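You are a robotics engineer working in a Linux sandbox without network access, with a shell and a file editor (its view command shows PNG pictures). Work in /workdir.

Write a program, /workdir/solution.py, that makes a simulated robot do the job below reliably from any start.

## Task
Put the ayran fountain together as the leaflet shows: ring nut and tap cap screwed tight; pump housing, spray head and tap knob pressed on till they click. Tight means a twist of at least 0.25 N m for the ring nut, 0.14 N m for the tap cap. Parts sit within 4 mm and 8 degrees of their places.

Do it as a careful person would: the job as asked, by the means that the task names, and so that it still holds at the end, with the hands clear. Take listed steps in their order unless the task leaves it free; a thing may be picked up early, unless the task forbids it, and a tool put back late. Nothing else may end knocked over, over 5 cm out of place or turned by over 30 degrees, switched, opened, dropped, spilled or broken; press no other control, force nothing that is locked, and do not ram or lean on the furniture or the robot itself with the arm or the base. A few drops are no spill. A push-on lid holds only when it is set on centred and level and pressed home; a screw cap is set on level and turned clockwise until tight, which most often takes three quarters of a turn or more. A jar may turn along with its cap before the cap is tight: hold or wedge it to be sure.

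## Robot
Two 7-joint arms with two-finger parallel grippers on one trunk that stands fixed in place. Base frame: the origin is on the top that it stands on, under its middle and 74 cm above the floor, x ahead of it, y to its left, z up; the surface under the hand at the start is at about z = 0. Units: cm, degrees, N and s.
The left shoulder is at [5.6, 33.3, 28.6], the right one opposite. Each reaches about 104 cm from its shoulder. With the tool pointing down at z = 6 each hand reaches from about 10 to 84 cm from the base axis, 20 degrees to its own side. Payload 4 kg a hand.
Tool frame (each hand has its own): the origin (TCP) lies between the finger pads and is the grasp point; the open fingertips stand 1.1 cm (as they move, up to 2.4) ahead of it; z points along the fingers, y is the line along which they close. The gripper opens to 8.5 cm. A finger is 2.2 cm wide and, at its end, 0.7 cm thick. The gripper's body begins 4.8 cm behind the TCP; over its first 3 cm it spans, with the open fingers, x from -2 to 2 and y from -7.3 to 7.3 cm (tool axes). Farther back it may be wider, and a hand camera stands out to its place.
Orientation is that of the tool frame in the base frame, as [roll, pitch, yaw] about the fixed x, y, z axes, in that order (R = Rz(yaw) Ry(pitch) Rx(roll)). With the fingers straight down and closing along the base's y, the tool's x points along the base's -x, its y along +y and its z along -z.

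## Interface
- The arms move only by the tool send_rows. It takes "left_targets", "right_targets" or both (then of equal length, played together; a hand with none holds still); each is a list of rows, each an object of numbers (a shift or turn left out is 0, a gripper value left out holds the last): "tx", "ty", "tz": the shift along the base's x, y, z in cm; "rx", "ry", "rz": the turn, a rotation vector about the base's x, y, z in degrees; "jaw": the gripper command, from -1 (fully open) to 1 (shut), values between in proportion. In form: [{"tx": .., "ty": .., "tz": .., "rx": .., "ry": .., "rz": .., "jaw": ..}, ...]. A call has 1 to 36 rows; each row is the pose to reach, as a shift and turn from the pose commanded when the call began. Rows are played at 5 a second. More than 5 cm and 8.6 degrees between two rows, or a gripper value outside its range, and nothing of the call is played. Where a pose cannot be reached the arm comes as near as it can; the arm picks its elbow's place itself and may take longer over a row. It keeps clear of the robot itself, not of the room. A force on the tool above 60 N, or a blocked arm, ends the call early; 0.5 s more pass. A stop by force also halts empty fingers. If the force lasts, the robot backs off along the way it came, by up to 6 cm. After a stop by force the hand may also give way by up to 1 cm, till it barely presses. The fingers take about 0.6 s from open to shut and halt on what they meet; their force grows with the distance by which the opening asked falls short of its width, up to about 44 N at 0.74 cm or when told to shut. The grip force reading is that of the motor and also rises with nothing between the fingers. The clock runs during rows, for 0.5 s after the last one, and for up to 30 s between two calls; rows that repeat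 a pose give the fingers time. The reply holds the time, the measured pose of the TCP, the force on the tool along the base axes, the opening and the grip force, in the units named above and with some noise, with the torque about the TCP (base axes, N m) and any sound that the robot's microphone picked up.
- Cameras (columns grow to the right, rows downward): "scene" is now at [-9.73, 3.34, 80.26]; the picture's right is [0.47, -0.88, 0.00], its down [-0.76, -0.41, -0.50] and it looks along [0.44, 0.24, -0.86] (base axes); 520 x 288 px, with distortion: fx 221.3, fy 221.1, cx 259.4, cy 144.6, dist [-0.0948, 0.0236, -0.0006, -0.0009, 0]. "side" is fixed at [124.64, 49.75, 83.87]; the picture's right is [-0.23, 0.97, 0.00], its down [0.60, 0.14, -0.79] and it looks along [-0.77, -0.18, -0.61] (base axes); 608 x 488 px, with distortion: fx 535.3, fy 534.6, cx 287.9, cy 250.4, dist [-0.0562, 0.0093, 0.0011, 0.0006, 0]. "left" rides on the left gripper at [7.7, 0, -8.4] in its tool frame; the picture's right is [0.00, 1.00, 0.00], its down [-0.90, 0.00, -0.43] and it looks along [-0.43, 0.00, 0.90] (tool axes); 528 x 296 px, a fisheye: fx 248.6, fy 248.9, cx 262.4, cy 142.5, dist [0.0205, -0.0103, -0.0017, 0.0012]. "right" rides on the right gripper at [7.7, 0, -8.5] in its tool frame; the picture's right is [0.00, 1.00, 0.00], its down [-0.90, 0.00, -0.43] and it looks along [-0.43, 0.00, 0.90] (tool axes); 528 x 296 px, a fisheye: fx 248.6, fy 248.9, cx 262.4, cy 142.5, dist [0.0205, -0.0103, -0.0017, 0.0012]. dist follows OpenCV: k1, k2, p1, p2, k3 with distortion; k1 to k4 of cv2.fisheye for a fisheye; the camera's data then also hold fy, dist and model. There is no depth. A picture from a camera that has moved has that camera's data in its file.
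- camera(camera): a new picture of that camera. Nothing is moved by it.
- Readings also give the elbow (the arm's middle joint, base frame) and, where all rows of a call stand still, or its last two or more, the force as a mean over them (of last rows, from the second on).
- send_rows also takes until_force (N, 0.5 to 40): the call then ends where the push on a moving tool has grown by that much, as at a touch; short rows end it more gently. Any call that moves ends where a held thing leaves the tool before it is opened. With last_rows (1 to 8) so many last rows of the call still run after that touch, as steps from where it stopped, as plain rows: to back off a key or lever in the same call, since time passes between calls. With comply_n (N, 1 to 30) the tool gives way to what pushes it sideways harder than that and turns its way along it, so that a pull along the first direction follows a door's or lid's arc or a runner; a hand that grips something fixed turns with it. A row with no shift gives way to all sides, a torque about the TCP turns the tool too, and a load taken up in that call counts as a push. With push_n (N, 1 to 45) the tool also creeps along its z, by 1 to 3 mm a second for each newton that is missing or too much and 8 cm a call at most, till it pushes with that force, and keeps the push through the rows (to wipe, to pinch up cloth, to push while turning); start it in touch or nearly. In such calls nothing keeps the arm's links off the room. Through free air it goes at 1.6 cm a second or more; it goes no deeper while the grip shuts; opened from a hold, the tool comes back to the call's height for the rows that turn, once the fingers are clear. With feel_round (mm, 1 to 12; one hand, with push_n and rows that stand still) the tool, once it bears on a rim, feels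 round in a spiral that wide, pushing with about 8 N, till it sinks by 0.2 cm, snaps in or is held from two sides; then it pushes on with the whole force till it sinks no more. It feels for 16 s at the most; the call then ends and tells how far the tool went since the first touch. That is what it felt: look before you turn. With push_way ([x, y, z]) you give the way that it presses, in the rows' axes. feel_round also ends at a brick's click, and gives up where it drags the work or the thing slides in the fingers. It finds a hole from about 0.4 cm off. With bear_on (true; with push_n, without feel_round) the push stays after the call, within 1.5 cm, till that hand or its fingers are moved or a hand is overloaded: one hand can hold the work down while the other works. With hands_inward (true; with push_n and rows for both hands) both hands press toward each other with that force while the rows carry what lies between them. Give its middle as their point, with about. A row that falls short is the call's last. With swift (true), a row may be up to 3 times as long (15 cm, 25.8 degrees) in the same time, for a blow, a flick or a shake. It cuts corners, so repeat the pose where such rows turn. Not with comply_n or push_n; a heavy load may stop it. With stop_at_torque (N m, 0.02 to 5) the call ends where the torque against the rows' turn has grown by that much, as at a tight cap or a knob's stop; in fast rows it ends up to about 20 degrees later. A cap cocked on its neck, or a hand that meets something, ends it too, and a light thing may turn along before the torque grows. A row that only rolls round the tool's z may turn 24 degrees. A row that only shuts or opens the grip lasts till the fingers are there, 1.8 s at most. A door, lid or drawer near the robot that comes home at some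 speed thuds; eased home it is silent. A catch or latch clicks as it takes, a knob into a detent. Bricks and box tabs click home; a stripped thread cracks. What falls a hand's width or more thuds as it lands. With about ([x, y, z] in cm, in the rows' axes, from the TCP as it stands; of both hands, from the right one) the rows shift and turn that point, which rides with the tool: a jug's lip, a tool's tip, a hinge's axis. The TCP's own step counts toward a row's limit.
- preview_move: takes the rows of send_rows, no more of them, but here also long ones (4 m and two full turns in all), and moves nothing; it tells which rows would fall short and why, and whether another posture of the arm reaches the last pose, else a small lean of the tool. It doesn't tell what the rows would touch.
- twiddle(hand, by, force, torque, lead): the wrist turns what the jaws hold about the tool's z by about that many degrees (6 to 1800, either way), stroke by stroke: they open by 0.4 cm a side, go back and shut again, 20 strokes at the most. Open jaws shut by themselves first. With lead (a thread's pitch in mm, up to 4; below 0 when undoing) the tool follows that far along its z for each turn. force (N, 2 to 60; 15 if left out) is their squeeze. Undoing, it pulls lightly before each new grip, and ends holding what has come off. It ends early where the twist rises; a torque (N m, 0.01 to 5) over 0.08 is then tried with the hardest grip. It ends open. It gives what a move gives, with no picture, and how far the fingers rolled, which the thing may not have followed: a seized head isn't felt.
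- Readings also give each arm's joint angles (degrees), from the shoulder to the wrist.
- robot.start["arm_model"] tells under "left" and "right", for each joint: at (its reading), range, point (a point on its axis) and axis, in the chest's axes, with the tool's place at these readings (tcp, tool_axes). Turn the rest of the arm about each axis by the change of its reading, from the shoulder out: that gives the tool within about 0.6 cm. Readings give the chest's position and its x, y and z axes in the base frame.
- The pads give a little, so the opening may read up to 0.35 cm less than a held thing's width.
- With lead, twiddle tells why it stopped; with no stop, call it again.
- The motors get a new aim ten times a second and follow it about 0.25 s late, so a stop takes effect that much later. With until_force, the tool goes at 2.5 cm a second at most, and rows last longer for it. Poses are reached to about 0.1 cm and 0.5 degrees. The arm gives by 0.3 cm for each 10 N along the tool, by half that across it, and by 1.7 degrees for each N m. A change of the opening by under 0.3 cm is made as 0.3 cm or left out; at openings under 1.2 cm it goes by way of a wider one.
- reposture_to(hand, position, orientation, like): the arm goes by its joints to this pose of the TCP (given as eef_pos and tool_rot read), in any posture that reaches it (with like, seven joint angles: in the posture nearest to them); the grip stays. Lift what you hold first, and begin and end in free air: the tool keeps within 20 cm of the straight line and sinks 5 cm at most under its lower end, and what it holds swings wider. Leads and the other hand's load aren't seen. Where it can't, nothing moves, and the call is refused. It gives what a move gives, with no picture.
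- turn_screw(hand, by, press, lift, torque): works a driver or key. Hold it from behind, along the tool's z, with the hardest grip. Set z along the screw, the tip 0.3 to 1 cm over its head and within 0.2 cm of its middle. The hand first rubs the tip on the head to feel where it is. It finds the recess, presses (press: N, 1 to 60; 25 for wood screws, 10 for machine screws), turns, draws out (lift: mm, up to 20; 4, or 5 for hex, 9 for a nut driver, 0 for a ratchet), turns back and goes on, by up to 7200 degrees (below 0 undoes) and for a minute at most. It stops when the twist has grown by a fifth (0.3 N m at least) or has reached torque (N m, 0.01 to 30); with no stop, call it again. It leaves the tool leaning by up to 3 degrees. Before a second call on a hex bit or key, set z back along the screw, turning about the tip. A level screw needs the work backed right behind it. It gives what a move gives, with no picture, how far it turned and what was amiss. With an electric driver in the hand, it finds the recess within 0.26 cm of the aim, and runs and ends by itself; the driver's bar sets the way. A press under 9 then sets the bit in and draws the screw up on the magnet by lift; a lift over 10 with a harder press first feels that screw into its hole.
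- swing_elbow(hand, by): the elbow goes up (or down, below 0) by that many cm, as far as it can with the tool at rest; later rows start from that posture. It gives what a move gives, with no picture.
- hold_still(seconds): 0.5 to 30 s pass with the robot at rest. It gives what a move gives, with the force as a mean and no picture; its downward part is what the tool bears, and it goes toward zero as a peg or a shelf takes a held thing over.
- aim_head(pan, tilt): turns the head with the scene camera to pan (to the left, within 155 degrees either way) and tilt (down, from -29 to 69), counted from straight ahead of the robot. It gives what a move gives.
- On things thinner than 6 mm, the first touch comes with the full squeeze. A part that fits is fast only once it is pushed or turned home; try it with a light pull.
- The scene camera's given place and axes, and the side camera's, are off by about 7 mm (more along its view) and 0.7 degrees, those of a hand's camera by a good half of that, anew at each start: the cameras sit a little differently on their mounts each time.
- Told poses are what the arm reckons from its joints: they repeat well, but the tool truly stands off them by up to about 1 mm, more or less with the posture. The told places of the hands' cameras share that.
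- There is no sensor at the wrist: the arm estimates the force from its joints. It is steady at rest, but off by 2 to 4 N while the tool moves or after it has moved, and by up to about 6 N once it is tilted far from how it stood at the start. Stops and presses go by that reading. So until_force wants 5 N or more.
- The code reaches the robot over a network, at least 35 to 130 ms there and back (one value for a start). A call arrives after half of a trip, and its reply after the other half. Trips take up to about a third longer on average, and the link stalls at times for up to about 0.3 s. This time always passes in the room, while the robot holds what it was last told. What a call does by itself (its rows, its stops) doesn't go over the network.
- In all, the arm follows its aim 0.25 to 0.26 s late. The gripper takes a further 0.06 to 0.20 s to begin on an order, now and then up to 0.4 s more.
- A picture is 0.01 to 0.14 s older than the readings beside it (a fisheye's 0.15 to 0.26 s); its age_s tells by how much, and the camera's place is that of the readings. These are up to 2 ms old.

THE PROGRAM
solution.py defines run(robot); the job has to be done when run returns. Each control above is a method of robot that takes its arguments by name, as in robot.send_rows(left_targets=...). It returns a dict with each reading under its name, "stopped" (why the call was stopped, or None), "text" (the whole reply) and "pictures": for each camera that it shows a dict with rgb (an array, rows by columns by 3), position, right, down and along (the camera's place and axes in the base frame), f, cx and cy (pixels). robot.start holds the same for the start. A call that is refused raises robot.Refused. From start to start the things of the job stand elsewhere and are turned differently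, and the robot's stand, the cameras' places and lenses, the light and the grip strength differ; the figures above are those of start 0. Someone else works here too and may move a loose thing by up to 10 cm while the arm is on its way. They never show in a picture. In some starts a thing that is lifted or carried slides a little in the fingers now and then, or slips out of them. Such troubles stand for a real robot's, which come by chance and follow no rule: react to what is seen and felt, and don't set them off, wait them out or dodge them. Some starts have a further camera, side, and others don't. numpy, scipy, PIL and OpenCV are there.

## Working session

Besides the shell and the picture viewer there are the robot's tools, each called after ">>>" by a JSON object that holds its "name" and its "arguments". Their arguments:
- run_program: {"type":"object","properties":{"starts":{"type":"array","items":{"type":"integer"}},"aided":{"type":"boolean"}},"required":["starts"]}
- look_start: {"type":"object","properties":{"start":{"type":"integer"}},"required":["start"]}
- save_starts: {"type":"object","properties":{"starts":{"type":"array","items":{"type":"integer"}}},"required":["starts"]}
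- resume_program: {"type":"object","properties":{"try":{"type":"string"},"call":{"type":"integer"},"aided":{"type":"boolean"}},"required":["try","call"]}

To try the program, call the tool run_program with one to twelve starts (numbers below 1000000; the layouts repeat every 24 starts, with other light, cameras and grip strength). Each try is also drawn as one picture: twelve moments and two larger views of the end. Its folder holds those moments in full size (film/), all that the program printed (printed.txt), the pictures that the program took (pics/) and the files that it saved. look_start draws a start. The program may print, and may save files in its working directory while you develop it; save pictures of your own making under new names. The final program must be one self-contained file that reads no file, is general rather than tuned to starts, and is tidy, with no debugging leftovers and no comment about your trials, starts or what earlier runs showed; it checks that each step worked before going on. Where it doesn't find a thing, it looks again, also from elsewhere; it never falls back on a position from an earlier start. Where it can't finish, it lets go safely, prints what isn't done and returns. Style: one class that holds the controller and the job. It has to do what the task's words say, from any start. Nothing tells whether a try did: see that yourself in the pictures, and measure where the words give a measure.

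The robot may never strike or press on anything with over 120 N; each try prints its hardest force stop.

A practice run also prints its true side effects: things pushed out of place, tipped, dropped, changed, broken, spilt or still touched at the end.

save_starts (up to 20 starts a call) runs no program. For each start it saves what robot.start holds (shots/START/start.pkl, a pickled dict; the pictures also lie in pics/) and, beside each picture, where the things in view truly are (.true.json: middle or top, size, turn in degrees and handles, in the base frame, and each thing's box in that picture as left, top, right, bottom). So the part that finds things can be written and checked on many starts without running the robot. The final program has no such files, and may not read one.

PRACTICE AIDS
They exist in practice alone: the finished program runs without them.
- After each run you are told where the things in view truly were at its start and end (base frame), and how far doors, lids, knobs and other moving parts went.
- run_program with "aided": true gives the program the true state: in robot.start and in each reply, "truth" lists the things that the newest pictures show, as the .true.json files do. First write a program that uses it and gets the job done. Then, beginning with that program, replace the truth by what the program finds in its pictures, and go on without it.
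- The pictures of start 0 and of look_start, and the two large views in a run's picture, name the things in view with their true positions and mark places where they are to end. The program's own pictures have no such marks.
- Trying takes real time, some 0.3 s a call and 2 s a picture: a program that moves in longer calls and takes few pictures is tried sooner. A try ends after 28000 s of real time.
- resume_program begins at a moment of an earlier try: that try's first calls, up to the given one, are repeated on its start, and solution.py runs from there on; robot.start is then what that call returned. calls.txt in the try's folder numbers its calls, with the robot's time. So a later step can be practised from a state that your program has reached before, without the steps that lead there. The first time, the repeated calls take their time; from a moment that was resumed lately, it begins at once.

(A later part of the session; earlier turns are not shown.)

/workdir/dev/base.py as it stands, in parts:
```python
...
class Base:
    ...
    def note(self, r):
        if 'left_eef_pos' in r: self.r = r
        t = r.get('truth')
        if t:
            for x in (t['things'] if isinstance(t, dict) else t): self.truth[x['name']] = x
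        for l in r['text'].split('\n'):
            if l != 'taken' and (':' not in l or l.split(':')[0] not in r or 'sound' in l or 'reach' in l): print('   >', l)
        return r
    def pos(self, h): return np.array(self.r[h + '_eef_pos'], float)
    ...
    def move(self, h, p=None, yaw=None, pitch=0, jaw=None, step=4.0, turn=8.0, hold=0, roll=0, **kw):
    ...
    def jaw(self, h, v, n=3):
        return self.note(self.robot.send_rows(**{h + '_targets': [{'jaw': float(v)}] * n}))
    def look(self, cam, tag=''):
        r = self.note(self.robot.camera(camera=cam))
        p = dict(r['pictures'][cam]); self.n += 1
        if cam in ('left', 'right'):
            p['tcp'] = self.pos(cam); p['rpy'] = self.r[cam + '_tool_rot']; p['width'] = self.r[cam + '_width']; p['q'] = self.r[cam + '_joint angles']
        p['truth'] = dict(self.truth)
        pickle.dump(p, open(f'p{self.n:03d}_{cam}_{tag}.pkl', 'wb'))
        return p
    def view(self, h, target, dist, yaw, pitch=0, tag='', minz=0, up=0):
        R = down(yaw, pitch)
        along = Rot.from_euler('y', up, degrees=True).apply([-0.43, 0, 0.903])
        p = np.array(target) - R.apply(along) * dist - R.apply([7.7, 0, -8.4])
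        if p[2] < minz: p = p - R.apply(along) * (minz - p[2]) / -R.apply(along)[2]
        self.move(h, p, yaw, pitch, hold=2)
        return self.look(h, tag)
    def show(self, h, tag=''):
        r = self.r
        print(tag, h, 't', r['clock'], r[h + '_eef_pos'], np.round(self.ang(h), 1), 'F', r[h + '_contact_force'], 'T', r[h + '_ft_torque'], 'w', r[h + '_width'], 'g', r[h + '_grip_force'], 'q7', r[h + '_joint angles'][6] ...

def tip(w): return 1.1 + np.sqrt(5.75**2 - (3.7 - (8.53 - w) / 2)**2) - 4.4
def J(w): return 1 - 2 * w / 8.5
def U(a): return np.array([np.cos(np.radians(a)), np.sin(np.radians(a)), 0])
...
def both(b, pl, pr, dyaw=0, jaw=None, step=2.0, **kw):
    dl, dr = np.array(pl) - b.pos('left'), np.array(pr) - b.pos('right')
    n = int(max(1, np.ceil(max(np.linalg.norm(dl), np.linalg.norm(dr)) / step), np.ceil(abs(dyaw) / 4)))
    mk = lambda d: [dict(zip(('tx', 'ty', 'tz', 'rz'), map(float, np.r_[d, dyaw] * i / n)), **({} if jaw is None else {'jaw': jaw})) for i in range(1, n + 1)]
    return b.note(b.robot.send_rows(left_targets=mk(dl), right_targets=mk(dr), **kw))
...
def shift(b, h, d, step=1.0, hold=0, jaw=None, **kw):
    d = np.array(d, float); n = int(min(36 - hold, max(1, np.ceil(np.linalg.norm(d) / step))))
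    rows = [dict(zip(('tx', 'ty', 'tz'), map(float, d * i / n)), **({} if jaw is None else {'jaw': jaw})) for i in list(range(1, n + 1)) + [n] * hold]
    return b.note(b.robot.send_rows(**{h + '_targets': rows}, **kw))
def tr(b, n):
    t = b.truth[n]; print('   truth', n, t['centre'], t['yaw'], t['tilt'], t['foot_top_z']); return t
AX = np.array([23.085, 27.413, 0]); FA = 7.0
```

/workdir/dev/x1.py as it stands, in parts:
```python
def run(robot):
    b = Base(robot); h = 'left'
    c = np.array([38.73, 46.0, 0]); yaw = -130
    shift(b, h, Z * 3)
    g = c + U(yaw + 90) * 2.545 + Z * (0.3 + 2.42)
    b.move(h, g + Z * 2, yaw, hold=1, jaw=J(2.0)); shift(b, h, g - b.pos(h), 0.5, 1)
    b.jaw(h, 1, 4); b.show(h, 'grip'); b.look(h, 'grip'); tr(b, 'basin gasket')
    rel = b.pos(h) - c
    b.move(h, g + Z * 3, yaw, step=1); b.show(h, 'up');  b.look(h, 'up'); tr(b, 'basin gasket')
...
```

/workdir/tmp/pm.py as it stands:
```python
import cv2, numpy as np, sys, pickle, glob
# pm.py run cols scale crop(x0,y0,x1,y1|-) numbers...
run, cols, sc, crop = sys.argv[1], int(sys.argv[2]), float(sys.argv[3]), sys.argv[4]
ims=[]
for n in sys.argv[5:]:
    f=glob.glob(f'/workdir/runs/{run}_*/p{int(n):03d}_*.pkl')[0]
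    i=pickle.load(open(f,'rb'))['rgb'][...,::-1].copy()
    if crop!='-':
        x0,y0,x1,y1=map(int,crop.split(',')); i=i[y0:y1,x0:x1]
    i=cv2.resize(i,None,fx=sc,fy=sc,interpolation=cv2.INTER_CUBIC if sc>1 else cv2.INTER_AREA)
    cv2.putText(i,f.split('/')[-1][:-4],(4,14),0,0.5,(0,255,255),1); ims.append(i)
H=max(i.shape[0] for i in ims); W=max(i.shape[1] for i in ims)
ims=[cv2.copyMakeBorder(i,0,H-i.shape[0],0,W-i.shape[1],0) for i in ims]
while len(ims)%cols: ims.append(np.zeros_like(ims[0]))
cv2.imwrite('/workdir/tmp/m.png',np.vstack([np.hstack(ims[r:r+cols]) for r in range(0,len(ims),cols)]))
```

View /workdir/start0/pics/000_side.png

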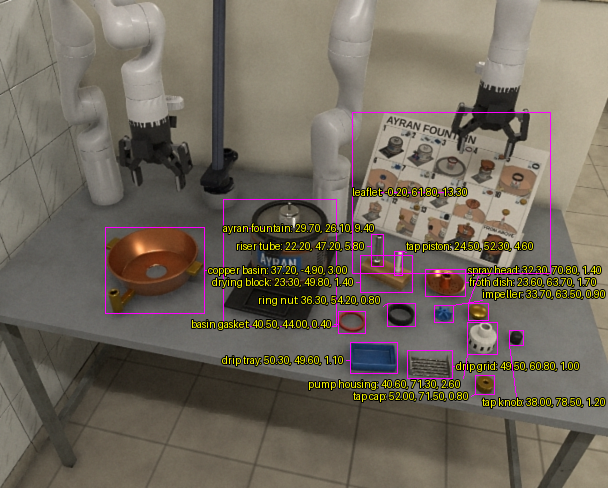

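```bash
cd /workdir && python - <<'E'
s=open('dev/x1.py').read()
i=s.index('def run(robot):')
open('dev/h.py','w').write(s[:i])
E
cat > dev/x2.py <<'E'
def run(robot):
    b = Base(robot); h = 'left'; yaw=-130
    p = AX + Z * (14.3 + tip(5.0))
    b.move(h, p + Z * 5, yaw, jaw=J(5.0), hold=2)
    b.view(h, AX+Z*15, 14, -130, -35, 'side', minz=21)
    b.move(h, p + Z * 5, yaw, jaw=J(5.0), hold=2)
    shift(b, h, p + Z * 2.7 - b.pos(h), step=0.5, until_force=6)
    for F in (10, 15, 20, 30):
        shift(b, h, -Z * 3, step=0.1, until_force=F); b.show(h, f'feel {F} {p.round(2)}'); b.look(h, 'push'); tr(b, 'basin gasket')
    shift(b, h, Z * 5, 2); b.look(h, 'done'); tr(b, 'basin gasket')
    b.view(h, AX+Z*15, 14, -130, -35, 'side', minz=21)
E
cat dev/base.py dev/h.py dev/x2.py > solution.py
```

```text
(no output)
```

>>> {"name": "resume_program", "arguments": {"try": "008_start7", "call": 79, "aided": true}}

```text
start 7: the program ran to its end; ended at 139 s after 17 calls; force stops 0; side effects: none; picture: runs/009_start7/film.png
truly, at the start (base frame, cm): ayran fountain middle [27.6, 27.9, 9.4], turned 97.0 degrees; drip tray middle [47.3, 48.6, 1.1], turned 97.0 degrees; drip grid middle [47.4, 59.3, 1.0], turned 85.0 degrees; basin gasket middle [38.8, 45.9, 0.4], turned 81.0 degrees; copper basin middle [36.9, -1.9, 3.0], turned 77.0 degrees; impeller middle [39.0, 63.2, 0.9], turned 75.0 degrees; riser tube middle [29.2, 44.2, 5.8], turned 115.0 degrees; froth dish middle [27.2, 61.7, 1.7], turned 81.0 degrees; tap piston middle [26.9, 49.3, 4.6], turned 115.0 degrees; ring nut middle [38.5, 55.3, 0.8], turned 78.0 degrees; pump housing middle [38.0, 70.0, 2.6], turned 87.0 degrees; spray head middle [30.2, 75.5, 1.4], turned 65.0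 degrees; tap cap middle [50.8, 69.2, 0.8], turned 115.0 degrees; tap knob middle [39.7, 81.1, 1.2], turned 100.0 degrees; leaflet middle [8.8, 62.4, 13.3], turned 84.0 degrees; drying block middle [28.0, 46.8, 1.4], turned 115.0 degrees
truly, at the end (base frame, cm): ayran fountain middle [27.6, 27.9, 9.4], turned 97.0 degrees; drip tray middle [37.8, 29.1, 2.3], turned 97.0 degrees; drip grid middle [37.9, 29.2, 3.6], turned 97.0 degrees; basin gasket middle [23.2, 27.3, 13.9], turned 80.0 degrees; copper basin middle [36.9, -1.9, 3.0], turned 77.0 degrees; impeller middle [39.0, 63.2, 0.9], turned 75.0 degrees; riser tube middle [29.2, 44.2, 5.8], turned 115.0 degrees; froth dish middle [27.2, 61.7, 1.7], turned 81.0 degrees; tap piston middle [26.9, 49.3, 4.6], turned 115.0 degrees; ring nut middle [38.5, 55.3, 0.8], turned 78.0 degrees; pump housing middle [38.0, 70.0, 2.6], turned 87.0 degrees; spray head middle [30.2, 75.5, 1.4], turned 65.0 degrees; tap cap middle [50.8, 69.2, 0.8], turned 115.0 degrees; tap knob middle [39.7, 81.1, 1.2], turned 100.0 degrees; drying block middle [28.0, 46.8, 1.4], turned 115.0 degrees; leaflet middle [8.8, 62.4, 13.3], turned 84.0 degrees
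feel 10 [23.08 27.41 16.41] left t 123.0 [23.18, 27.41, 18.79] [-129.9    0.    -0.1] F [1.0, 0.1, -0.3] T [0.2, -0.1, 0.1] w 4.99 g 0.0 q7 -65.9 stopped in row 8 (left hand): the force on the tool changed by as much as was asked; the c
   truth basin gasket [23.1, 27.4, 16.3] 80.0 0 [15.9, 16.8]
feel 15 [23.08 27.41 16.41] left t 125.8 [23.24, 27.35, 18.46] [-129.9   -0.3   -0. ] F [0.7, -0.3, -0.5] T [0.17, -0.05, 0.22] w 4.99 g 0.1 q7 -65.5 stopped in row 10 (left hand): the force on the tool changed by as much as was asked; the 
   truth basin gasket [23.2, 27.3, 16.0] 80.0 0 [15.6, 16.4]
feel 20 [23.08 27.41 16.41] left t 132.5 [23.14, 27.4, 16.36] [-129.9   -0.3   -0. ] F [1.2, -0.3, 2.1] T [-0.01, 0.12, -0.1] w 4.99 g 0.0 q7 -65.9 stopped in row 30 (left hand): the force on the tool changed by as much as was asked; the 
   truth basin gasket [23.2, 27.3, 13.9] 80.0 0 [13.5, 14.3]
feel 30 [23.08 27.41 16.41] left t 135.7 [23.21, 27.36, 16.36] [-129.9   -0.1   -0.2] F [-0.4, -1.2, 2.1] T [0.16, -0.33, -0.04] w 4.99 g 0.4 q7 -66.6 stopped in row 13 (left hand): the force on the tool changed by as much as was asked; the 
   truth basin gasket [23.2, 27.3, 13.9] 80.0 0 [13.5, 14.3]
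   truth basin gasket [23.2, 27.3, 13.9] 80.0 0 [13.5, 14.3]
```

```bash
cd /workdir && tail -20 runs/009_start7/calls.txt && cat > dev/x2.py <<'E'
def run(robot):
    b = Base(robot); h = 'left'
    shift(b, h, Z * 8, 2)
    B = np.array([34.22, -1.39, 0]); a = -12.1
    gl, gr = B + U(a + 90) * 11.9 + Z * (3.6 + tip(4)), B + U(a - 90) * 11.9 + Z * (3.6 + tip(4))
    b.move('right', gr + Z * 12, a - 90, jaw=J(6)); b.move(h, gl + Z * 22, a - 90, jaw=J(6)); b.move(h, gl + Z * 12, a - 90)
    both(b, gl + Z * 3, gr + Z * 3); both(b, gl, gr, step=0.5, until_force=7); b.show(h); b.show('right')
    b.note(robot.send_rows(left_targets=[{'jaw': 1}] * 4, right_targets=[{'jaw': 1}] * 4)); b.show(h, 'grip'); b.show('right')
    def carry(d, dyaw=0, step=1.5, **kw):
        n = int(min(36, max(1, np.ceil(np.linalg.norm(d) / step), abs(dyaw) / 3)))
        rows = [dict(zip(('tx', 'ty', 'tz', 'rz'), map(float, np.r_[d, dyaw] * i / n))) for i in range(1, n + 1)]
        b.note(robot.send_rows(left_targets=rows, right_targets=rows, about=list(map(float, (b.pos('left') - b.pos('right')) / 2)), **kw)); b.show(h, 'carry'); b.show('right')
    mid = lambda: (b.pos('left') + b.pos('right')) / 2
    rel = mid() - B
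    carry(Z * 2, step=0.5)
    carry(Z * 18.5)
    carry(AX + rel + Z * 20.5 - mid(), FA - a); b.look(h, 'over'); tr(b, 'copper basin')
    carry(AX + rel + Z * 17.8 - mid(), step=0.7, until_force=8); b.look(h, 'over'); tr(b, 'copper basin')
    carry(AX + rel + Z * 13.6 - mid(), step=0.12, until_force=8); b.look(h, 'set'); tr(b, 'copper basin'); print(mid() - rel)
    b.note(robot.send_rows(left_targets=[{'jaw': J(6)}] * 4, right_targets=[{'jaw': J(6)}] * 4))
    carry(Z * 8); b.look(h, 'done'); tr(b, 'copper basin'); tr(b, 'basin gasket')
    b.move('right', [40, -10, 32], -120)
    b.view(h, AX + Z * 15, 20, -100, 0, 'basin', minz=25)
    b.view(h, AX + Z * 15, 20, -190, 0, 'basin', minz=25)
    b.look('side')
    # nut
    c = np.array([38.40, 55.32, 0]); yaw = -130
    g = c + Z * (0.45 + tip(5.8))
    b.move(h, g + Z * 26, yaw, jaw=J(7.2)); b.move(h, g + Z * 3, yaw, hold=1); shift(b, h, g - b.pos(h), 0.5, 1, until_force=8)
    b.jaw(h, 1, 4); b.show(h, 'grip'); b.look(h, 'grip'); tr(b, 'ring nut')
    rel = b.pos(h) - c
    b.move(h, g + Z * 3, yaw, step=1); b.show(h, 'up');  b.look(h, 'up'); tr(b, 'ring nut')
    b.move(h, g + Z * 22, yaw, step=2); b.show(h, 'up')
    p = AX + Z * 16.8 + rel
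    b.move(h, p + Z * 5, yaw, hold=1); shift(b, h, p + Z - b.pos(h), hold=1); b.look(h, 'hover'); tr(b, 'ring nut')
    shift(b, h, p - Z * 2.5 - b.pos(h), step=0.1, until_force=6); b.show(h, f'set {p.round(2)}'); b.look(h, 'set'); tr(b, 'ring nut')
E
cat dev/base.py dev/h.py dev/x2.py > solution.py
```

```text
77 112.2 s send_rows
78 113.6 s send_rows
79 113.7 s camera
80 114.9 s send_rows
81 116.9 s send_rows
82 117.0 s camera
83 119.1 s send_rows
84 120.7 s send_rows
85 123.0 s send_rows
86 123.1 s camera
87 125.8 s send_rows
88 125.9 s camera
89 132.5 s send_rows
90 132.6 s camera
91 135.7 s send_rows
92 135.8 s camera
93 137.0 s send_rows
94 137.1 s camera
95 139.2 s send_rows
96 139.3 s camera
```

>>> {"name": "resume_program", "arguments": {"try": "009_start7", "call": 94, "aided": true}}

```text
start 7: the program ran to its end; ended at 206 s after 37 calls; force stops 0; side effects: fountain nut is still touched; picture: runs/010_start7/film.png
truly, at the start (base frame, cm): ayran fountain middle [27.6, 27.9, 9.4], turned 97.0 degrees; drip tray middle [47.3, 48.6, 1.1], turned 97.0 degrees; drip grid middle [47.4, 59.3, 1.0], turned 85.0 degrees; basin gasket middle [38.8, 45.9, 0.4], turned 81.0 degrees; copper basin middle [36.9, -1.9, 3.0], turned 77.0 degrees; impeller middle [39.0, 63.2, 0.9], turned 75.0 degrees; riser tube middle [29.2, 44.2, 5.8], turned 115.0 degrees; froth dish middle [27.2, 61.7, 1.7], turned 81.0 degrees; tap piston middle [26.9, 49.3, 4.6], turned 115.0 degrees; ring nut middle [38.5, 55.3, 0.8], turned 78.0 degrees; pump housing middle [38.0, 70.0, 2.6], turned 87.0 degrees; spray head middle [30.2, 75.5, 1.4], turned 65.0 degrees; tap cap middle [50.8, 69.2, 0.8], turned 115.0 degrees; tap knob middle [39.7, 81.1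, 1.2], turned 100.0 degrees; leaflet middle [8.8, 62.4, 13.3], turned 84.0 degrees; drying block middle [28.0, 46.8, 1.4], turned 115.0 degrees
truly, at the end (base frame, cm): ayran fountain middle [27.6, 27.9, 9.4], turned 97.0 degrees; drip tray middle [37.8, 29.1, 2.3], turned 97.0 degrees; drip grid middle [37.9, 29.2, 3.6], turned 97.0 degrees; copper basin middle [25.8, 27.8, 17.3], turned 97.0 degrees; impeller middle [39.0, 63.2, 0.9], turned 75.0 degrees; riser tube middle [29.2, 44.2, 5.8], turned 115.0 degrees; froth dish middle [27.2, 61.7, 1.7], turned 81.0 degrees; tap piston middle [26.9, 49.3, 4.6], turned 115.0 degrees; ring nut middle [23.2, 27.4, 16.0], turned 79.0 degrees; pump housing middle [38.0, 70.0, 2.6], turned 87.0 degrees; spray head middle [30.2, 75.5, 1.4], turned 65.0 degrees; tap cap middle [50.8, 69.2, 0.8], turned 115.0 degrees; tap knob middle [39.7, 81.1, 1.2], turned 100.0 degrees; drying block middle [28.0, 46.8, 1.4], turned 115.0 degrees; leaflet middle [8.8, 62.4, 13.3], turned 84.0 degrees
5] T [0.03, -0.12, -0.06] w 3.96 g 47.8 q7 -119.1 
 right t 156.3 [31.68, -12.97, 26.41] [-102.2   -0.3    0.1] F [0.0, 1.2, -1.9] T [-0.09, 0.3, -0.12] w 3.96 g 47.4 q7 42.4 
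carry left t 161.2 [21.71, 39.29, 26.37] [-83.2  -0.1   0.1] F [0.4, 0.6, -4.8] T [-0.12, 0.13, -0.31] w 3.96 g 47.4 q7 -82.4 
 right t 161.2 [24.54, 15.62, 26.41] [-83.1   0.1  -0.2] F [0.2, -1.5, -3.0] T [0.11, -0.05, 0.18] w 3.96 g 47.8 q7 33.4 
   truth copper basin [25.8, 27.9, 23.5] 97.0 0 [20.4, 26.5]
carry left t 163.3 [21.67, 39.25, 23.67] [-83.   0.   0.] F [2.2, 0.8, -3.7] T [0.58, 0.28, 0.01] w 3.96 g 47.7 q7 -82.1 
 right t 163.3 [24.53, 15.61, 23.73] [-83.1   0.2  -0.1] F [0.4, -0.2, -2.2] T [-0.29, 0.02, -0.03] w 3.96 g 47.4 q7 33.6 
   truth copper basin [25.8, 27.8, 20.8] 97.0 0 [17.8, 23.8]
carry left t 170.3 [21.69, 39.2, 20.19] [-83.1   0.    0.1] F [1.3, -0.1, -2.9] T [0.24, 0.18, -0.02] w 4.01 g 48.0 q7 -80.9 stopped in row 31 (left hand): the force on the tool changed by as much as was asked; the 
 right t 170.3 [24.53, 15.58, 20.29] [-83.1  -0.1  -0. ] F [-0.6, 0.9, -3.4] T [-0.39, -0.07, -0.19] w 3.96 g 47.7 q7 33.5 stopped in row 31 (left hand): the force on the tool changed by as much as was asked; the 
   truth copper basin [25.8, 27.8, 17.3] 97.0 0 [14.3, 20.4]
[23.09 27.35 14.32]
carry left t 173.8 [21.68, 39.24, 28.18] [-83.1  -0.1   0.2] F [1.3, 0.1, -1.4] T [0.07, 0.07, -0.07] w 6.0 g 0.1 q7 -82.4 
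 right t 173.8 [24.48, 15.68, 28.38] [-83.1  -0.1  -0. ] F [0.0, 0.9, -0.3] T [-0.03, 0.1, -0.09] w 6.0 g 0.0 q7 32.2 
   truth copper basin [25.8, 27.8, 17.3] 97.0 0 [14.3, 20.3]
   truth basin gasket [23.2, 27.3, 13.9] 80.0 0 [13.5, 14.3]
grip left t 191.7 [38.4, 55.26, 2.43] [-130.2    0.1    0. ] F [0.9, 0.3, 0.1] T [-0.05, -0.14, 0.02] w 5.88 g 47.5 q7 14.7 
   truth ring nut [38.4, 55.3, 0.8] 78.0 0 [0.0, 1.5]
up left t 193.0 [38.39, 55.31, 5.4] [-129.7    0.2    0. ] F [0.7, 0.8, -3.6] T [-0.22, -0.04, -0.06] w 5.88 g 47.4 q7 11.7 
   truth ring nut [38.5, 55.4, 3.7] 79.0 0 [3.0, 4.5]
up left t 195.8 [38.36, 55.32, 24.39] [-130.1   -0.1   -0.1] F [1.2, 0.1, -1.3] T [0.18, 0.01, -0.1] w 5.88 g 47.6 q7 -2.4 
   truth ring nut [23.1, 27.4, 18.6] 78.0 0 [17.8, 19.4]
set [23.08 27.35 19.23] left t 205.9 [23.08, 27.36, 17.73] [-130.    0.   -0.] F [-0.2, -1.0, 0.6] T [0.14, -0.27, -0.03] w 5.88 g 47.7 q7 -68.9 stopped in row 27 (left hand): the force on the tool changed by as much as was asked; the 
   truth ring nut [23.2, 27.4, 16.0] 79.0 0 [15.3, 16.8]
```

```bash
cd /workdir && ls runs/010_start7; tail -3 runs/010_start7/calls.txt; python tmp/pm.py 010 3 1 - 1 2 3 4 5 6 7 8 9 10 11
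```

```text
calls.txt
film
film.png
p001_left_over.pkl
p002_left_over.pkl
p003_left_set.pkl
p004_left_done.pkl
p005_left_basin.pkl
p006_left_basin.pkl
p007_side_.pkl
p008_left_grip.pkl
p009_left_up.pkl
p010_left_hover.pkl
p011_left_set.pkl
pics
printed.txt
solution.py
129 199.8 s camera
130 205.9 s send_rows
131 206.0 s camera
```

View /workdir/tmp/m.png

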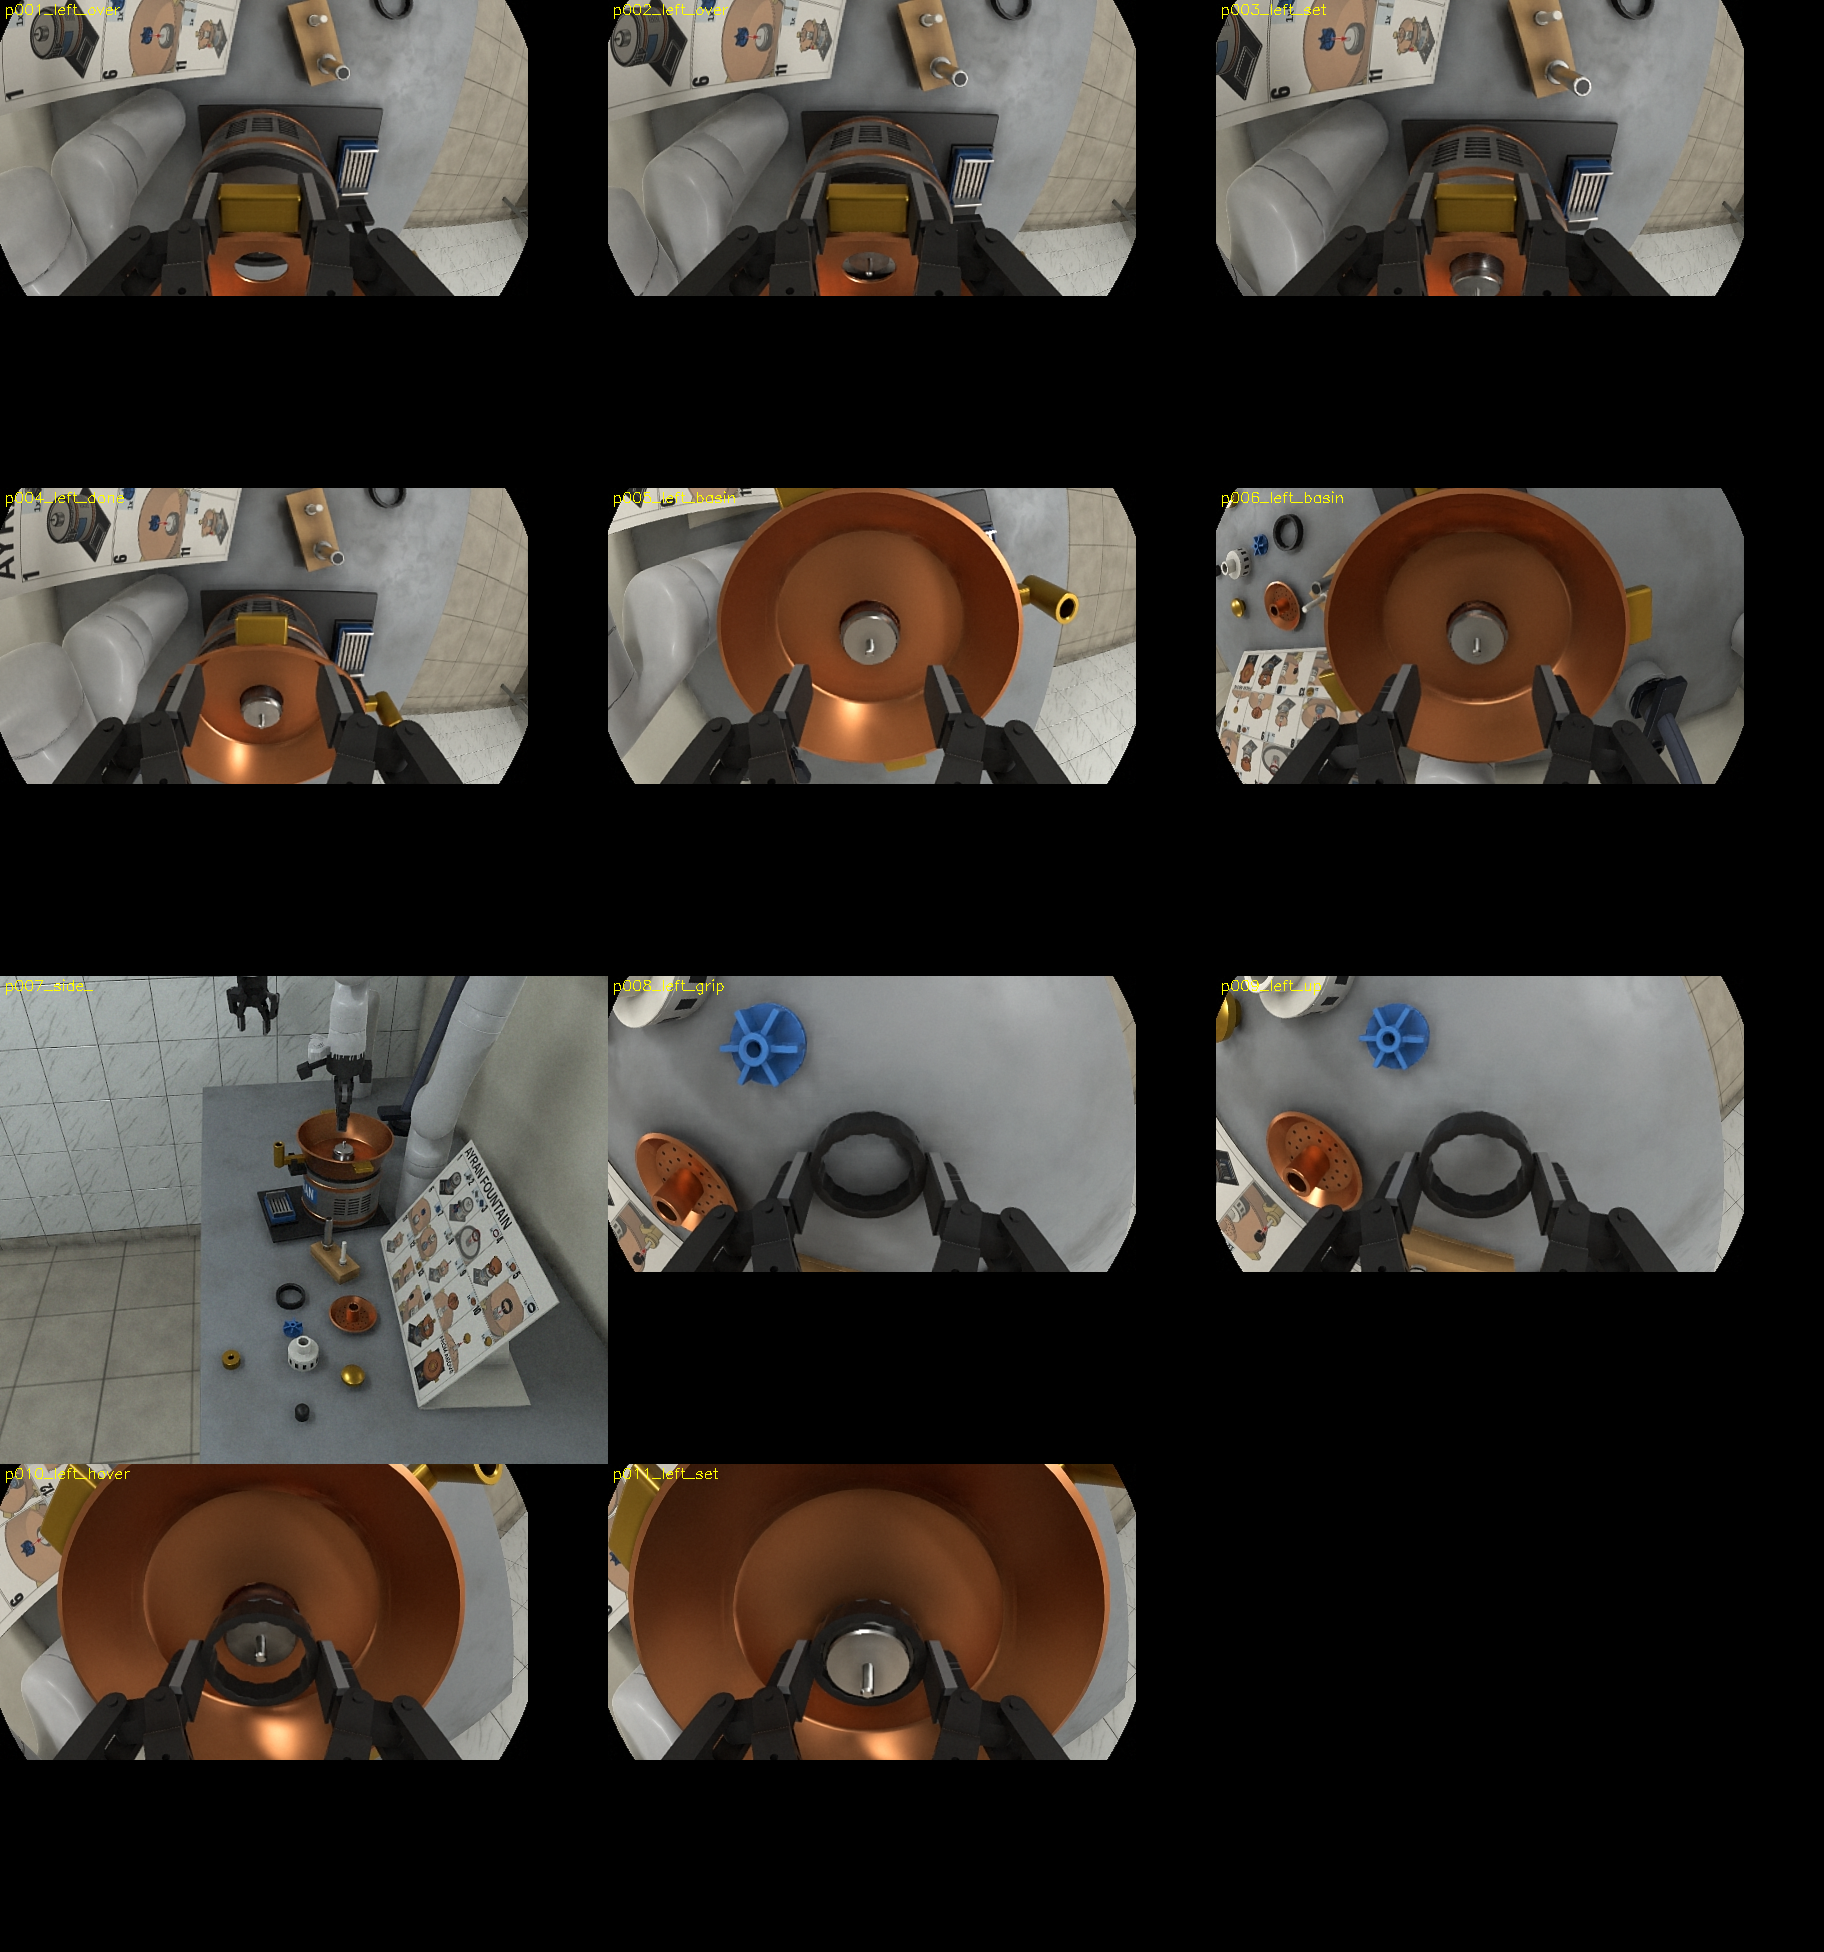

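```bash
cd /workdir && cat > dev/x2.py <<'E'
def run(robot):
    b = Base(robot); h = 'left'
    for i in range(6):
        r = b.note(robot.twiddle(hand=h, by=180, force=30, torque=0.45, lead=3)); b.show(h, 'tw'); b.look(h, 'tw'); tr(b, 'ring nut'); tr(b, 'copper basin')
        if i == 0: print(r['text']); print({k: v for k, v in r.items() if k not in ('text', 'pictures', 'truth')})
E
cat dev/base.py dev/h.py dev/x2.py > solution.py
```

```text
(no output)
```

>>> {"name": "resume_program", "arguments": {"try": "010_start7", "call": 131, "aided": true}}

```text
start 7: the program ran to its end; ended at 309 s after 12 calls; force stops 0; side effects: none; picture: runs/011_start7/film.png
truly, at the start (base frame, cm): ayran fountain middle [27.6, 27.9, 9.4], turned 97.0 degrees; drip tray middle [47.3, 48.6, 1.1], turned 97.0 degrees; drip grid middle [47.4, 59.3, 1.0], turned 85.0 degrees; basin gasket middle [38.8, 45.9, 0.4], turned 81.0 degrees; copper basin middle [36.9, -1.9, 3.0], turned 77.0 degrees; impeller middle [39.0, 63.2, 0.9], turned 75.0 degrees; riser tube middle [29.2, 44.2, 5.8], turned 115.0 degrees; froth dish middle [27.2, 61.7, 1.7], turned 81.0 degrees; tap piston middle [26.9, 49.3, 4.6], turned 115.0 degrees; ring nut middle [38.5, 55.3, 0.8], turned 78.0 degrees; pump housing middle [38.0, 70.0, 2.6], turned 87.0 degrees; spray head middle [30.2, 75.5, 1.4], turned 65.0 degrees; tap cap middle [50.8, 69.2, 0.8], turned 115.0 degrees; tap knob middle [39.7, 81.1, 1.2], turned 100.0 degrees; leaflet middle [8.8, 62.4, 13.3], turned 84.0 degrees; drying block middle [28.0, 46.8, 1.4], turned 115.0 degrees
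truly, at the end (base frame, cm): ayran fountain middle [27.6, 27.9, 9.4], turned 97.0 degrees; drip tray middle [37.8, 29.1, 2.3], turned 97.0 degrees; drip grid middle [37.9, 29.2, 3.6], turned 97.0 degrees; basin gasket middle [23.2, 27.3, 13.9], turned 80.0 degrees; copper basin middle [25.8, 27.8, 17.3], turned 97.0 degrees; impeller middle [39.0, 63.2, 0.9], turned 75.0 degrees; riser tube middle [29.2, 44.2, 5.8], turned 115.0 degrees; froth dish middle [27.2, 61.7, 1.7], turned 81.0 degrees; tap piston middle [26.9, 49.3, 4.6], turned 115.0 degrees; ring nut middle [23.2, 27.4, 15.7], turned 82.0 degrees; pump housing middle [38.0, 70.0, 2.6], turned 87.0 degrees; spray head middle [30.2, 75.5, 1.4], turned 65.0 degrees; tap cap middle [50.8, 69.2, 0.8], turned 115.0 degrees; tap knob middle [39.7, 81.1, 1.2], turned 100.0 degrees; drying block middle [28.0, 46.8, 1.4], turned 115.0 degrees; leaflet middle [8.8, 62.4, 13.3], turned 84.0 degrees
3]
right_mean force: [-0.92, 0.74, -0.35]
right_ft_torque: [-0.11, -0.14, -0.08]
right_width: 6.0
right_grip_force: 0.1
right_joint angles: [53.1, 14.5, 25.1, 88.4, -6.0, 78.4, 32.6]
right_elbow: [12.99, -24.7, 69.3]
chest position: [0.01, -0.0, 28.58]
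chest axes: [[1.0, 0.0, 0.0], [0.0, 1.0, 0.0], [0.0, 0.0, 1.0]]
head pan, tilt: [27.8, 59.2]
fingers rolled: 180.0
strokes: 2
{'stopped': None, 'clock': 215.1, 'left_eef_pos': [23.14, 27.41, 17.67], 'left_tool_rot': [179.9, 0.0, -130.1], 'left_contact_force': [0.9, 0.3, -1.6], 'left_mean force': [1.1, 0.37, -1.51], 'left_ft_torque': [0.01, 0.18, 0.09], 'left_width': 7.25, 'left_grip_force': 0.0, 'left_joint angles': [30.5, -6.7, 11.4, 140.4, 1.9, 46.3, 109.6], 'left_elbow': [2.1, 35.9, 70.39], 'right_eef_pos': [40.03, -9.98, 31.95], 'right_tool_rot': [179.8, 0.0, 60.1], 'right_contact_force': [-1.0, 0.7, -0.3], 'right_mean force': [-0.92, 0.74, -0.35], 'right_ft_torque': [-0.11, -0.14, -0.08], 'right_width': 6.0, 'right_grip_force': 0.1, 'right_joint angles': [53.1, 14.5, 25.1, 88.4, -6.0, 78.4, 32.6], 'right_elbow': [12.99, -24.7, 69.3], 'chest position': [0.01, -0.0, 28.58], 'chest axes': [[1.0, 0.0, 0.0], [0.0, 1.0, 0.0], [0.0, 0.0, 1.0]], 'head pan, tilt': [27.8, 59.2], 'fingers rolled': 180.0, 'strokes': 2}
tw left t 233.8 [23.1, 27.37, 17.67] [-309.8    0.3    0.1] F [1.0, 1.3, -0.5] T [-0.25, 0.1, -0.06] w 7.25 g 0.1 q7 110.5 
   truth ring nut [23.2, 27.4, 15.9] 79.0 0 [15.2, 16.7]
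   truth copper basin [25.8, 27.8, 17.3] 97.0 0 [14.3, 20.3]
tw left t 252.6 [23.12, 27.38, 17.66] [-309.5    0.4    0.4] F [0.2, 0.0, -0.6] T [-0.02, -0.1, 0.02] w 7.25 g 0.0 q7 110.8 
   truth ring nut [23.2, 27.4, 15.9] -100.0 0 [15.1, 16.6]
   truth copper basin [25.8, 27.8, 17.3] 97.0 0 [14.3, 20.3]
tw left t 271.3 [23.12, 27.37, 17.63] [-310.1    0.3    0.8] F [2.4, -1.0, -0.8] T [0.29, 0.23, -0.16] w 7.25 g 0.1 q7 111.1 
   truth ring nut [23.2, 27.4, 15.8] 80.0 0 [15.1, 16.6]
   truth copper basin [25.8, 27.8, 17.3] 97.0 0 [14.3, 20.3]
tw left t 289.7 [23.12, 27.35, 17.66] [-310.2    0.2    1.3] F [-0.9, 1.4, -1.9] T [-0.15, -0.21, -0.06] w 7.2 g 0.0 q7 110.8 
   truth ring nut [23.2, 27.4, 15.8] -99.0 0 [15.0, 16.5]
   truth copper basin [25.8, 27.8, 17.3] 97.0 0 [14.3, 20.3]
tw left t 308.8 [23.14, 27.36, 17.59] [-309.9    0.3    1.7] F [0.5, -0.8, -2.4] T [0.08, 0.03, 0.07] w 7.2 g 0.1 q7 110.8 
   truth ring nut [23.2, 27.4, 15.7] 82.0 0 [15.0, 16.5]
   truth copper basin [25.8, 27.8, 17.3] 97.0 0 [14.3, 20.3]
```

```bash
cd /workdir && cat runs/011_start7/printed.txt | cut -c1-700
```

```text
tw left t 215.1 [23.14, 27.41, 17.67] [-310.1    0.     0.1] F [0.9, 0.3, -1.6] T [0.01, 0.18, 0.09] w 7.25 g 0.0 q7 109.6 
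   truth ring nut [23.2, 27.4, 16.0] -102.0 0 [15.2, 16.7]
   truth copper basin [25.8, 27.8, 17.3] 97.0 0 [14.3, 20.3]
clock: 215.1
left_eef_pos: [23.14, 27.41, 17.67]
left_tool_rot: [179.9, 0.0, -130.1]
left_contact_force: [0.9, 0.3, -1.6]
left_mean force: [1.1, 0.37, -1.51]
left_ft_torque: [0.01, 0.18, 0.09]
left_width: 7.25
left_grip_force: 0.0
left_joint angles: [30.5, -6.7, 11.4, 140.4, 1.9, 46.3, 109.6]
left_elbow: [2.1, 35.9, 70.39]
right_eef_pos: [40.03, -9.98, 31.95]
right_tool_rot: [179.8, 0.0, 60.1]
right_contact_force: [-1.0, 0.7, -0.3]
right_mean force: [-0.92, 0.74, -0.35]
right_ft_torque: [-0.11, -0.14, -0.08]
right_width: 6.0
right_grip_force: 0.1
right_joint angles: [53.1, 14.5, 25.1, 88.4, -6.0, 78.4, 32.6]
right_elbow: [12.99, -24.7, 69.3]
chest position: [0.01, -0.0, 28.58]
chest axes: [[1.0, 0.0, 0.0], [0.0, 1.0, 0.0], [0.0, 0.0, 1.0]]
head pan, tilt: [27.8, 59.2]
fingers rolled: 180.0
strokes: 2
{'stopped': None, 'clock': 215.1, 'left_eef_pos': [23.14, 27.41, 17.67], 'left_tool_rot': [179.9, 0.0, -130.1], 'left_contact_force': [0.9, 0.3, -1.6], 'left_mean force': [1.1, 0.37, -1.51], 'left_ft_torque': [0.01, 0.18, 0.09], 'left_width': 7.25, 'left_grip_force': 0.0, 'left_joint angles': [30.5, -6.7, 11.4, 140.4, 1.9, 46.3, 109.6], 'left_elbow': [2.1, 35.9, 70.39], 'right_eef_pos': [40.03, -9.98, 31.95], 'right_tool_rot': [179.8, 0.0, 60.1], 'right_contact_force': [-1.0, 0.7, -0.3], 'right_mean force': [-0.92, 0.74, -0.35], 'right_ft_torque': [-0.11, -0.14, -0.08], 'right_width': 6.0, 'right_grip_force': 0.1, 'right_joint angles': [53.1, 14.5, 25.1, 88.4, -6.0, 78.4, 32.6], 'right_elbow
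tw left t 233.8 [23.1, 27.37, 17.67] [-309.8    0.3    0.1] F [1.0, 1.3, -0.5] T [-0.25, 0.1, -0.06] w 7.25 g 0.1 q7 110.5 
   truth ring nut [23.2, 27.4, 15.9] 79.0 0 [15.2, 16.7]
   truth copper basin [25.8, 27.8, 17.3] 97.0 0 [14.3, 20.3]
tw left t 252.6 [23.12, 27.38, 17.66] [-309.5    0.4    0.4] F [0.2, 0.0, -0.6] T [-0.02, -0.1, 0.02] w 7.25 g 0.0 q7 110.8 
   truth ring nut [23.2, 27.4, 15.9] -100.0 0 [15.1, 16.6]
   truth copper basin [25.8, 27.8, 17.3] 97.0 0 [14.3, 20.3]
tw left t 271.3 [23.12, 27.37, 17.63] [-310.1    0.3    0.8] F [2.4, -1.0, -0.8] T [0.29, 0.23, -0.16] w 7.25 g 0.1 q7 111.1 
   truth ring nut [23.2, 27.4, 15.8] 80.0 0 [15.1, 16.6]
   truth copper basin [25.8, 27.8, 17.3] 97.0 0 [14.3, 20.3]
tw left t 289.7 [23.12, 27.35, 17.66] [-310.2    0.2    1.3] F [-0.9, 1.4, -1.9] T [-0.15, -0.21, -0.06] w 7.2 g 0.0 q7 110.8 
   truth ring nut [23.2, 27.4, 15.8] -99.0 0 [15.0, 16.5]
   truth copper basin [25.8, 27.8, 17.3] 97.0 0 [14.3, 20.3]
tw left t 308.8 [23.14, 27.36, 17.59] [-309.9    0.3    1.7] F [0.5, -0.8, -2.4] T [0.08, 0.03, 0.07] w 7.2 g 0.1 q7 110.8 
   truth ring nut [23.2, 27.4, 15.7] 82.0 0 [15.0, 16.5]
   truth copper basin [25.8, 27.8, 17.3] 97.0 0 [14.3, 20.3]
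```

```bash
cd /workdir && tail -1 runs/011_start7/calls.txt; cat > dev/x2.py <<'E'
def run(robot):
    b = Base(robot); h = 'left'
    for i in range(5):
        r = b.note(robot.twiddle(hand=h, by=360, force=30, torque=0.45, lead=1.2)); b.show(h, 'tw'); b.look(h, 'tw'); tr(b, 'ring nut'); tr(b, 'copper basin')
        print(r['text'].split('head pan')[1], r['stopped'])
        if r['fingers rolled'] < 350 or r['stopped']: break
E
cat dev/base.py dev/h.py dev/x2.py > solution.py
```

```text
143 308.9 s camera
```

>>> {"name": "resume_program", "arguments": {"try": "011_start7", "call": 143, "aided": true}}

```text
start 7: the program ran to its end; ended at 419 s after 8 calls; force stops 0; side effects: none; picture: runs/012_start7/film.png
truly, at the start (base frame, cm): ayran fountain middle [27.6, 27.9, 9.4], turned 97.0 degrees; drip tray middle [47.3, 48.6, 1.1], turned 97.0 degrees; drip grid middle [47.4, 59.3, 1.0], turned 85.0 degrees; basin gasket middle [38.8, 45.9, 0.4], turned 81.0 degrees; copper basin middle [36.9, -1.9, 3.0], turned 77.0 degrees; impeller middle [39.0, 63.2, 0.9], turned 75.0 degrees; riser tube middle [29.2, 44.2, 5.8], turned 115.0 degrees; froth dish middle [27.2, 61.7, 1.7], turned 81.0 degrees; tap piston middle [26.9, 49.3, 4.6], turned 115.0 degrees; ring nut middle [38.5, 55.3, 0.8], turned 78.0 degrees; pump housing middle [38.0, 70.0, 2.6], turned 87.0 degrees; spray head middle [30.2, 75.5, 1.4], turned 65.0 degrees; tap cap middle [50.8, 69.2, 0.8], turned 115.0 degrees; tap knob middle [39.7, 81.1, 1.2], turned 100.0 degrees; leaflet middle [8.8, 62.4, 13.3], turned 84.0 degrees; drying block middle [28.0, 46.8, 1.4], turned 115.0 degrees
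truly, at the end (base frame, cm): ayran fountain middle [27.6, 27.9, 9.4], turned 97.0 degrees; drip tray middle [37.8, 29.1, 2.3], turned 97.0 degrees; drip grid middle [37.9, 29.2, 3.6], turned 97.0 degrees; copper basin middle [25.8, 27.8, 17.3], turned 97.0 degrees; impeller middle [39.0, 63.2, 0.9], turned 75.0 degrees; riser tube middle [29.2, 44.2, 5.8], turned 115.0 degrees; froth dish middle [27.2, 61.7, 1.7], turned 81.0 degrees; tap piston middle [26.9, 49.3, 4.6], turned 115.0 degrees; ring nut middle [23.2, 27.4, 15.5], turned 74.0 degrees; pump housing middle [38.0, 70.0, 2.6], turned 87.0 degrees; spray head middle [30.2, 75.5, 1.4], turned 65.0 degrees; tap cap middle [50.8, 69.2, 0.8], turned 115.0 degrees; tap knob middle [39.7, 81.1, 1.2], turned 100.0 degrees; drying block middle [28.0, 46.8, 1.4], turned 115.0 degrees; leaflet middle [8.8, 62.4, 13.3], turned 84.0 degrees
tw left t 341.0 [23.12, 27.37, 17.47] [-310.    -0.1    1.2] F [1.1, -1.4, -0.8] T [0.1, -0.16, -0.06] w 7.2 g 0.1 q7 110.7 
   truth ring nut [23.2, 27.4, 15.6] 83.0 0 [14.9, 16.4]
   truth copper basin [25.8, 27.8, 17.3] 97.0 0 [14.3, 20.3]
, tilt: [27.8, 59.2]
fingers rolled: 360.0
strokes: 3 None
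tw left t 373.4 [23.07, 27.46, 17.38] [-309.8   -0.4    0.5] F [-1.3, -0.2, -0.8] T [-0.05, -0.3, -0.22] w 7.2 g 0.1 q7 110.8 
   truth ring nut [23.2, 27.4, 15.6] 84.0 0 [14.8, 16.3]
   truth copper basin [25.8, 27.8, 17.3] 97.0 0 [14.3, 20.3]
, tilt: [27.8, 59.2]
fingers rolled: 360.0
strokes: 3 None
tw left t 406.8 [23.13, 27.39, 17.36] [-310.1   -0.2    0.4] F [1.0, 0.7, -1.2] T [0.01, 0.04, -0.05] w 7.2 g 0.0 q7 111.4 
   truth ring nut [23.2, 27.4, 15.5] 83.0 0 [14.7, 16.2]
   truth copper basin [25.8, 27.8, 17.3] 97.0 0 [14.3, 20.3]
, tilt: [27.8, 59.2]
fingers rolled: 360.0
strokes: 3 None
tw left t 418.9 [23.15, 27.39, 17.34] [-318.4   -0.1    0.3] F [-0.4, 1.2, -1.3] T [-0.07, -0.12, -0.09] w 7.2 g 0.1 q7 119.8 the twist at the wrist rose to the torque asked for
   truth ring nut [23.2, 27.4, 15.5] 74.0 0 [14.7, 16.2]
   truth copper basin [25.8, 27.8, 17.3] 97.0 0 [14.3, 20.3]
, tilt: [27.8, 59.2]
fingers rolled: 1.0
strokes: 2
stopped: the twist at the wrist rose to the torque asked for the twist at the wrist rose to the torque asked for
```

```bash
cd /workdir && tail -1 runs/012_start7/calls.txt; cat >> dev/h.py <<'E'
def pick(b, name, c, ztip, w, yaw, opening, lift=3):
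    h = 'left'; c = np.array([c[0], c[1], 0]); g = c + Z * (ztip + tip(w))
    p = b.pos(h)
    if p[2] < 34: b.move(h, [p[0], p[1], 36], None)
    b.move(h, [g[0], g[1], 36], yaw, jaw=J(opening)); b.move(h, g + Z * 3, yaw, hold=1); shift(b, h, g - b.pos(h), 0.5, 1, until_force=8)
    b.show(h, 'at'); b.jaw(h, 1, 4); b.show(h, 'grip'); b.look(h, 'grip'); t = tr(b, name)
    rel = b.pos(h) - c - Z * t['foot_top_z'][0]
    shift(b, h, Z * lift, step=0.5); b.show(h, 'up');  b.look(h, 'up'); tr(b, name)
    return rel
def put(b, name, rel, p, depth, yaw, safe=40, F=6, up=1):
    h = 'left'; p = np.array(p) + rel; q = b.pos(h)
    b.move(h, [q[0], q[1], safe], None, step=2); b.move(h, [p[0], p[1], safe], yaw, step=2)
    b.move(h, p + Z * (up + 2), yaw, hold=1, step=2); shift(b, h, p + Z * up - b.pos(h), hold=1); b.look(h, 'hover'); tr(b, name)
    shift(b, h, p - Z * depth - b.pos(h), step=0.1, until_force=F); b.show(h, f'set foot {(b.pos(h) - rel).round(2)}'); b.look(h, 'set'); tr(b, name)
E
cat > dev/x2.py <<'E'
def run(robot):
    b = Base(robot); h = 'left'
    shift(b, h, Z * 12, 2)
    b.view(h, AX + Z * 16, 16, -220, 0, 'nut', minz=22)
    rel = pick(b, 'impeller', (38.94, 63.15), 0.12, 3.8, -130, 5.2)
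    put(b, 'impeller', rel, AX + Z * 18.7, 2.5, -130, safe=30)
    b.jaw(h, J(5)); shift(b, h, Z * 6, 2); b.look(h, 'done'); tr(b, 'impeller')
    rel = pick(b, 'pump housing', (37.98, 70.01), 3.6, 2.5, -130, 4.5)
    put(b, 'pump housing', rel, AX + Z * 18.7, 3.5, -130, safe=32)
    for F in (12, 20, 30, 40):
        r = shift(b, h, -Z * 1.5, step=0.1, until_force=F); b.show(h, f'press {F} foot {(b.pos(h) - rel).round(2)}'); b.look(h, 'push'); tr(b, 'pump housing')
        print(r['text'].split('head pan')[1], list(r))
    b.jaw(h, J(4)); shift(b, h, Z * 6, 2); b.look(h, 'done'); tr(b, 'pump housing')
E
cat dev/base.py dev/h.py dev/x2.py > solution.py
```

```text
151 419.0 s camera
```

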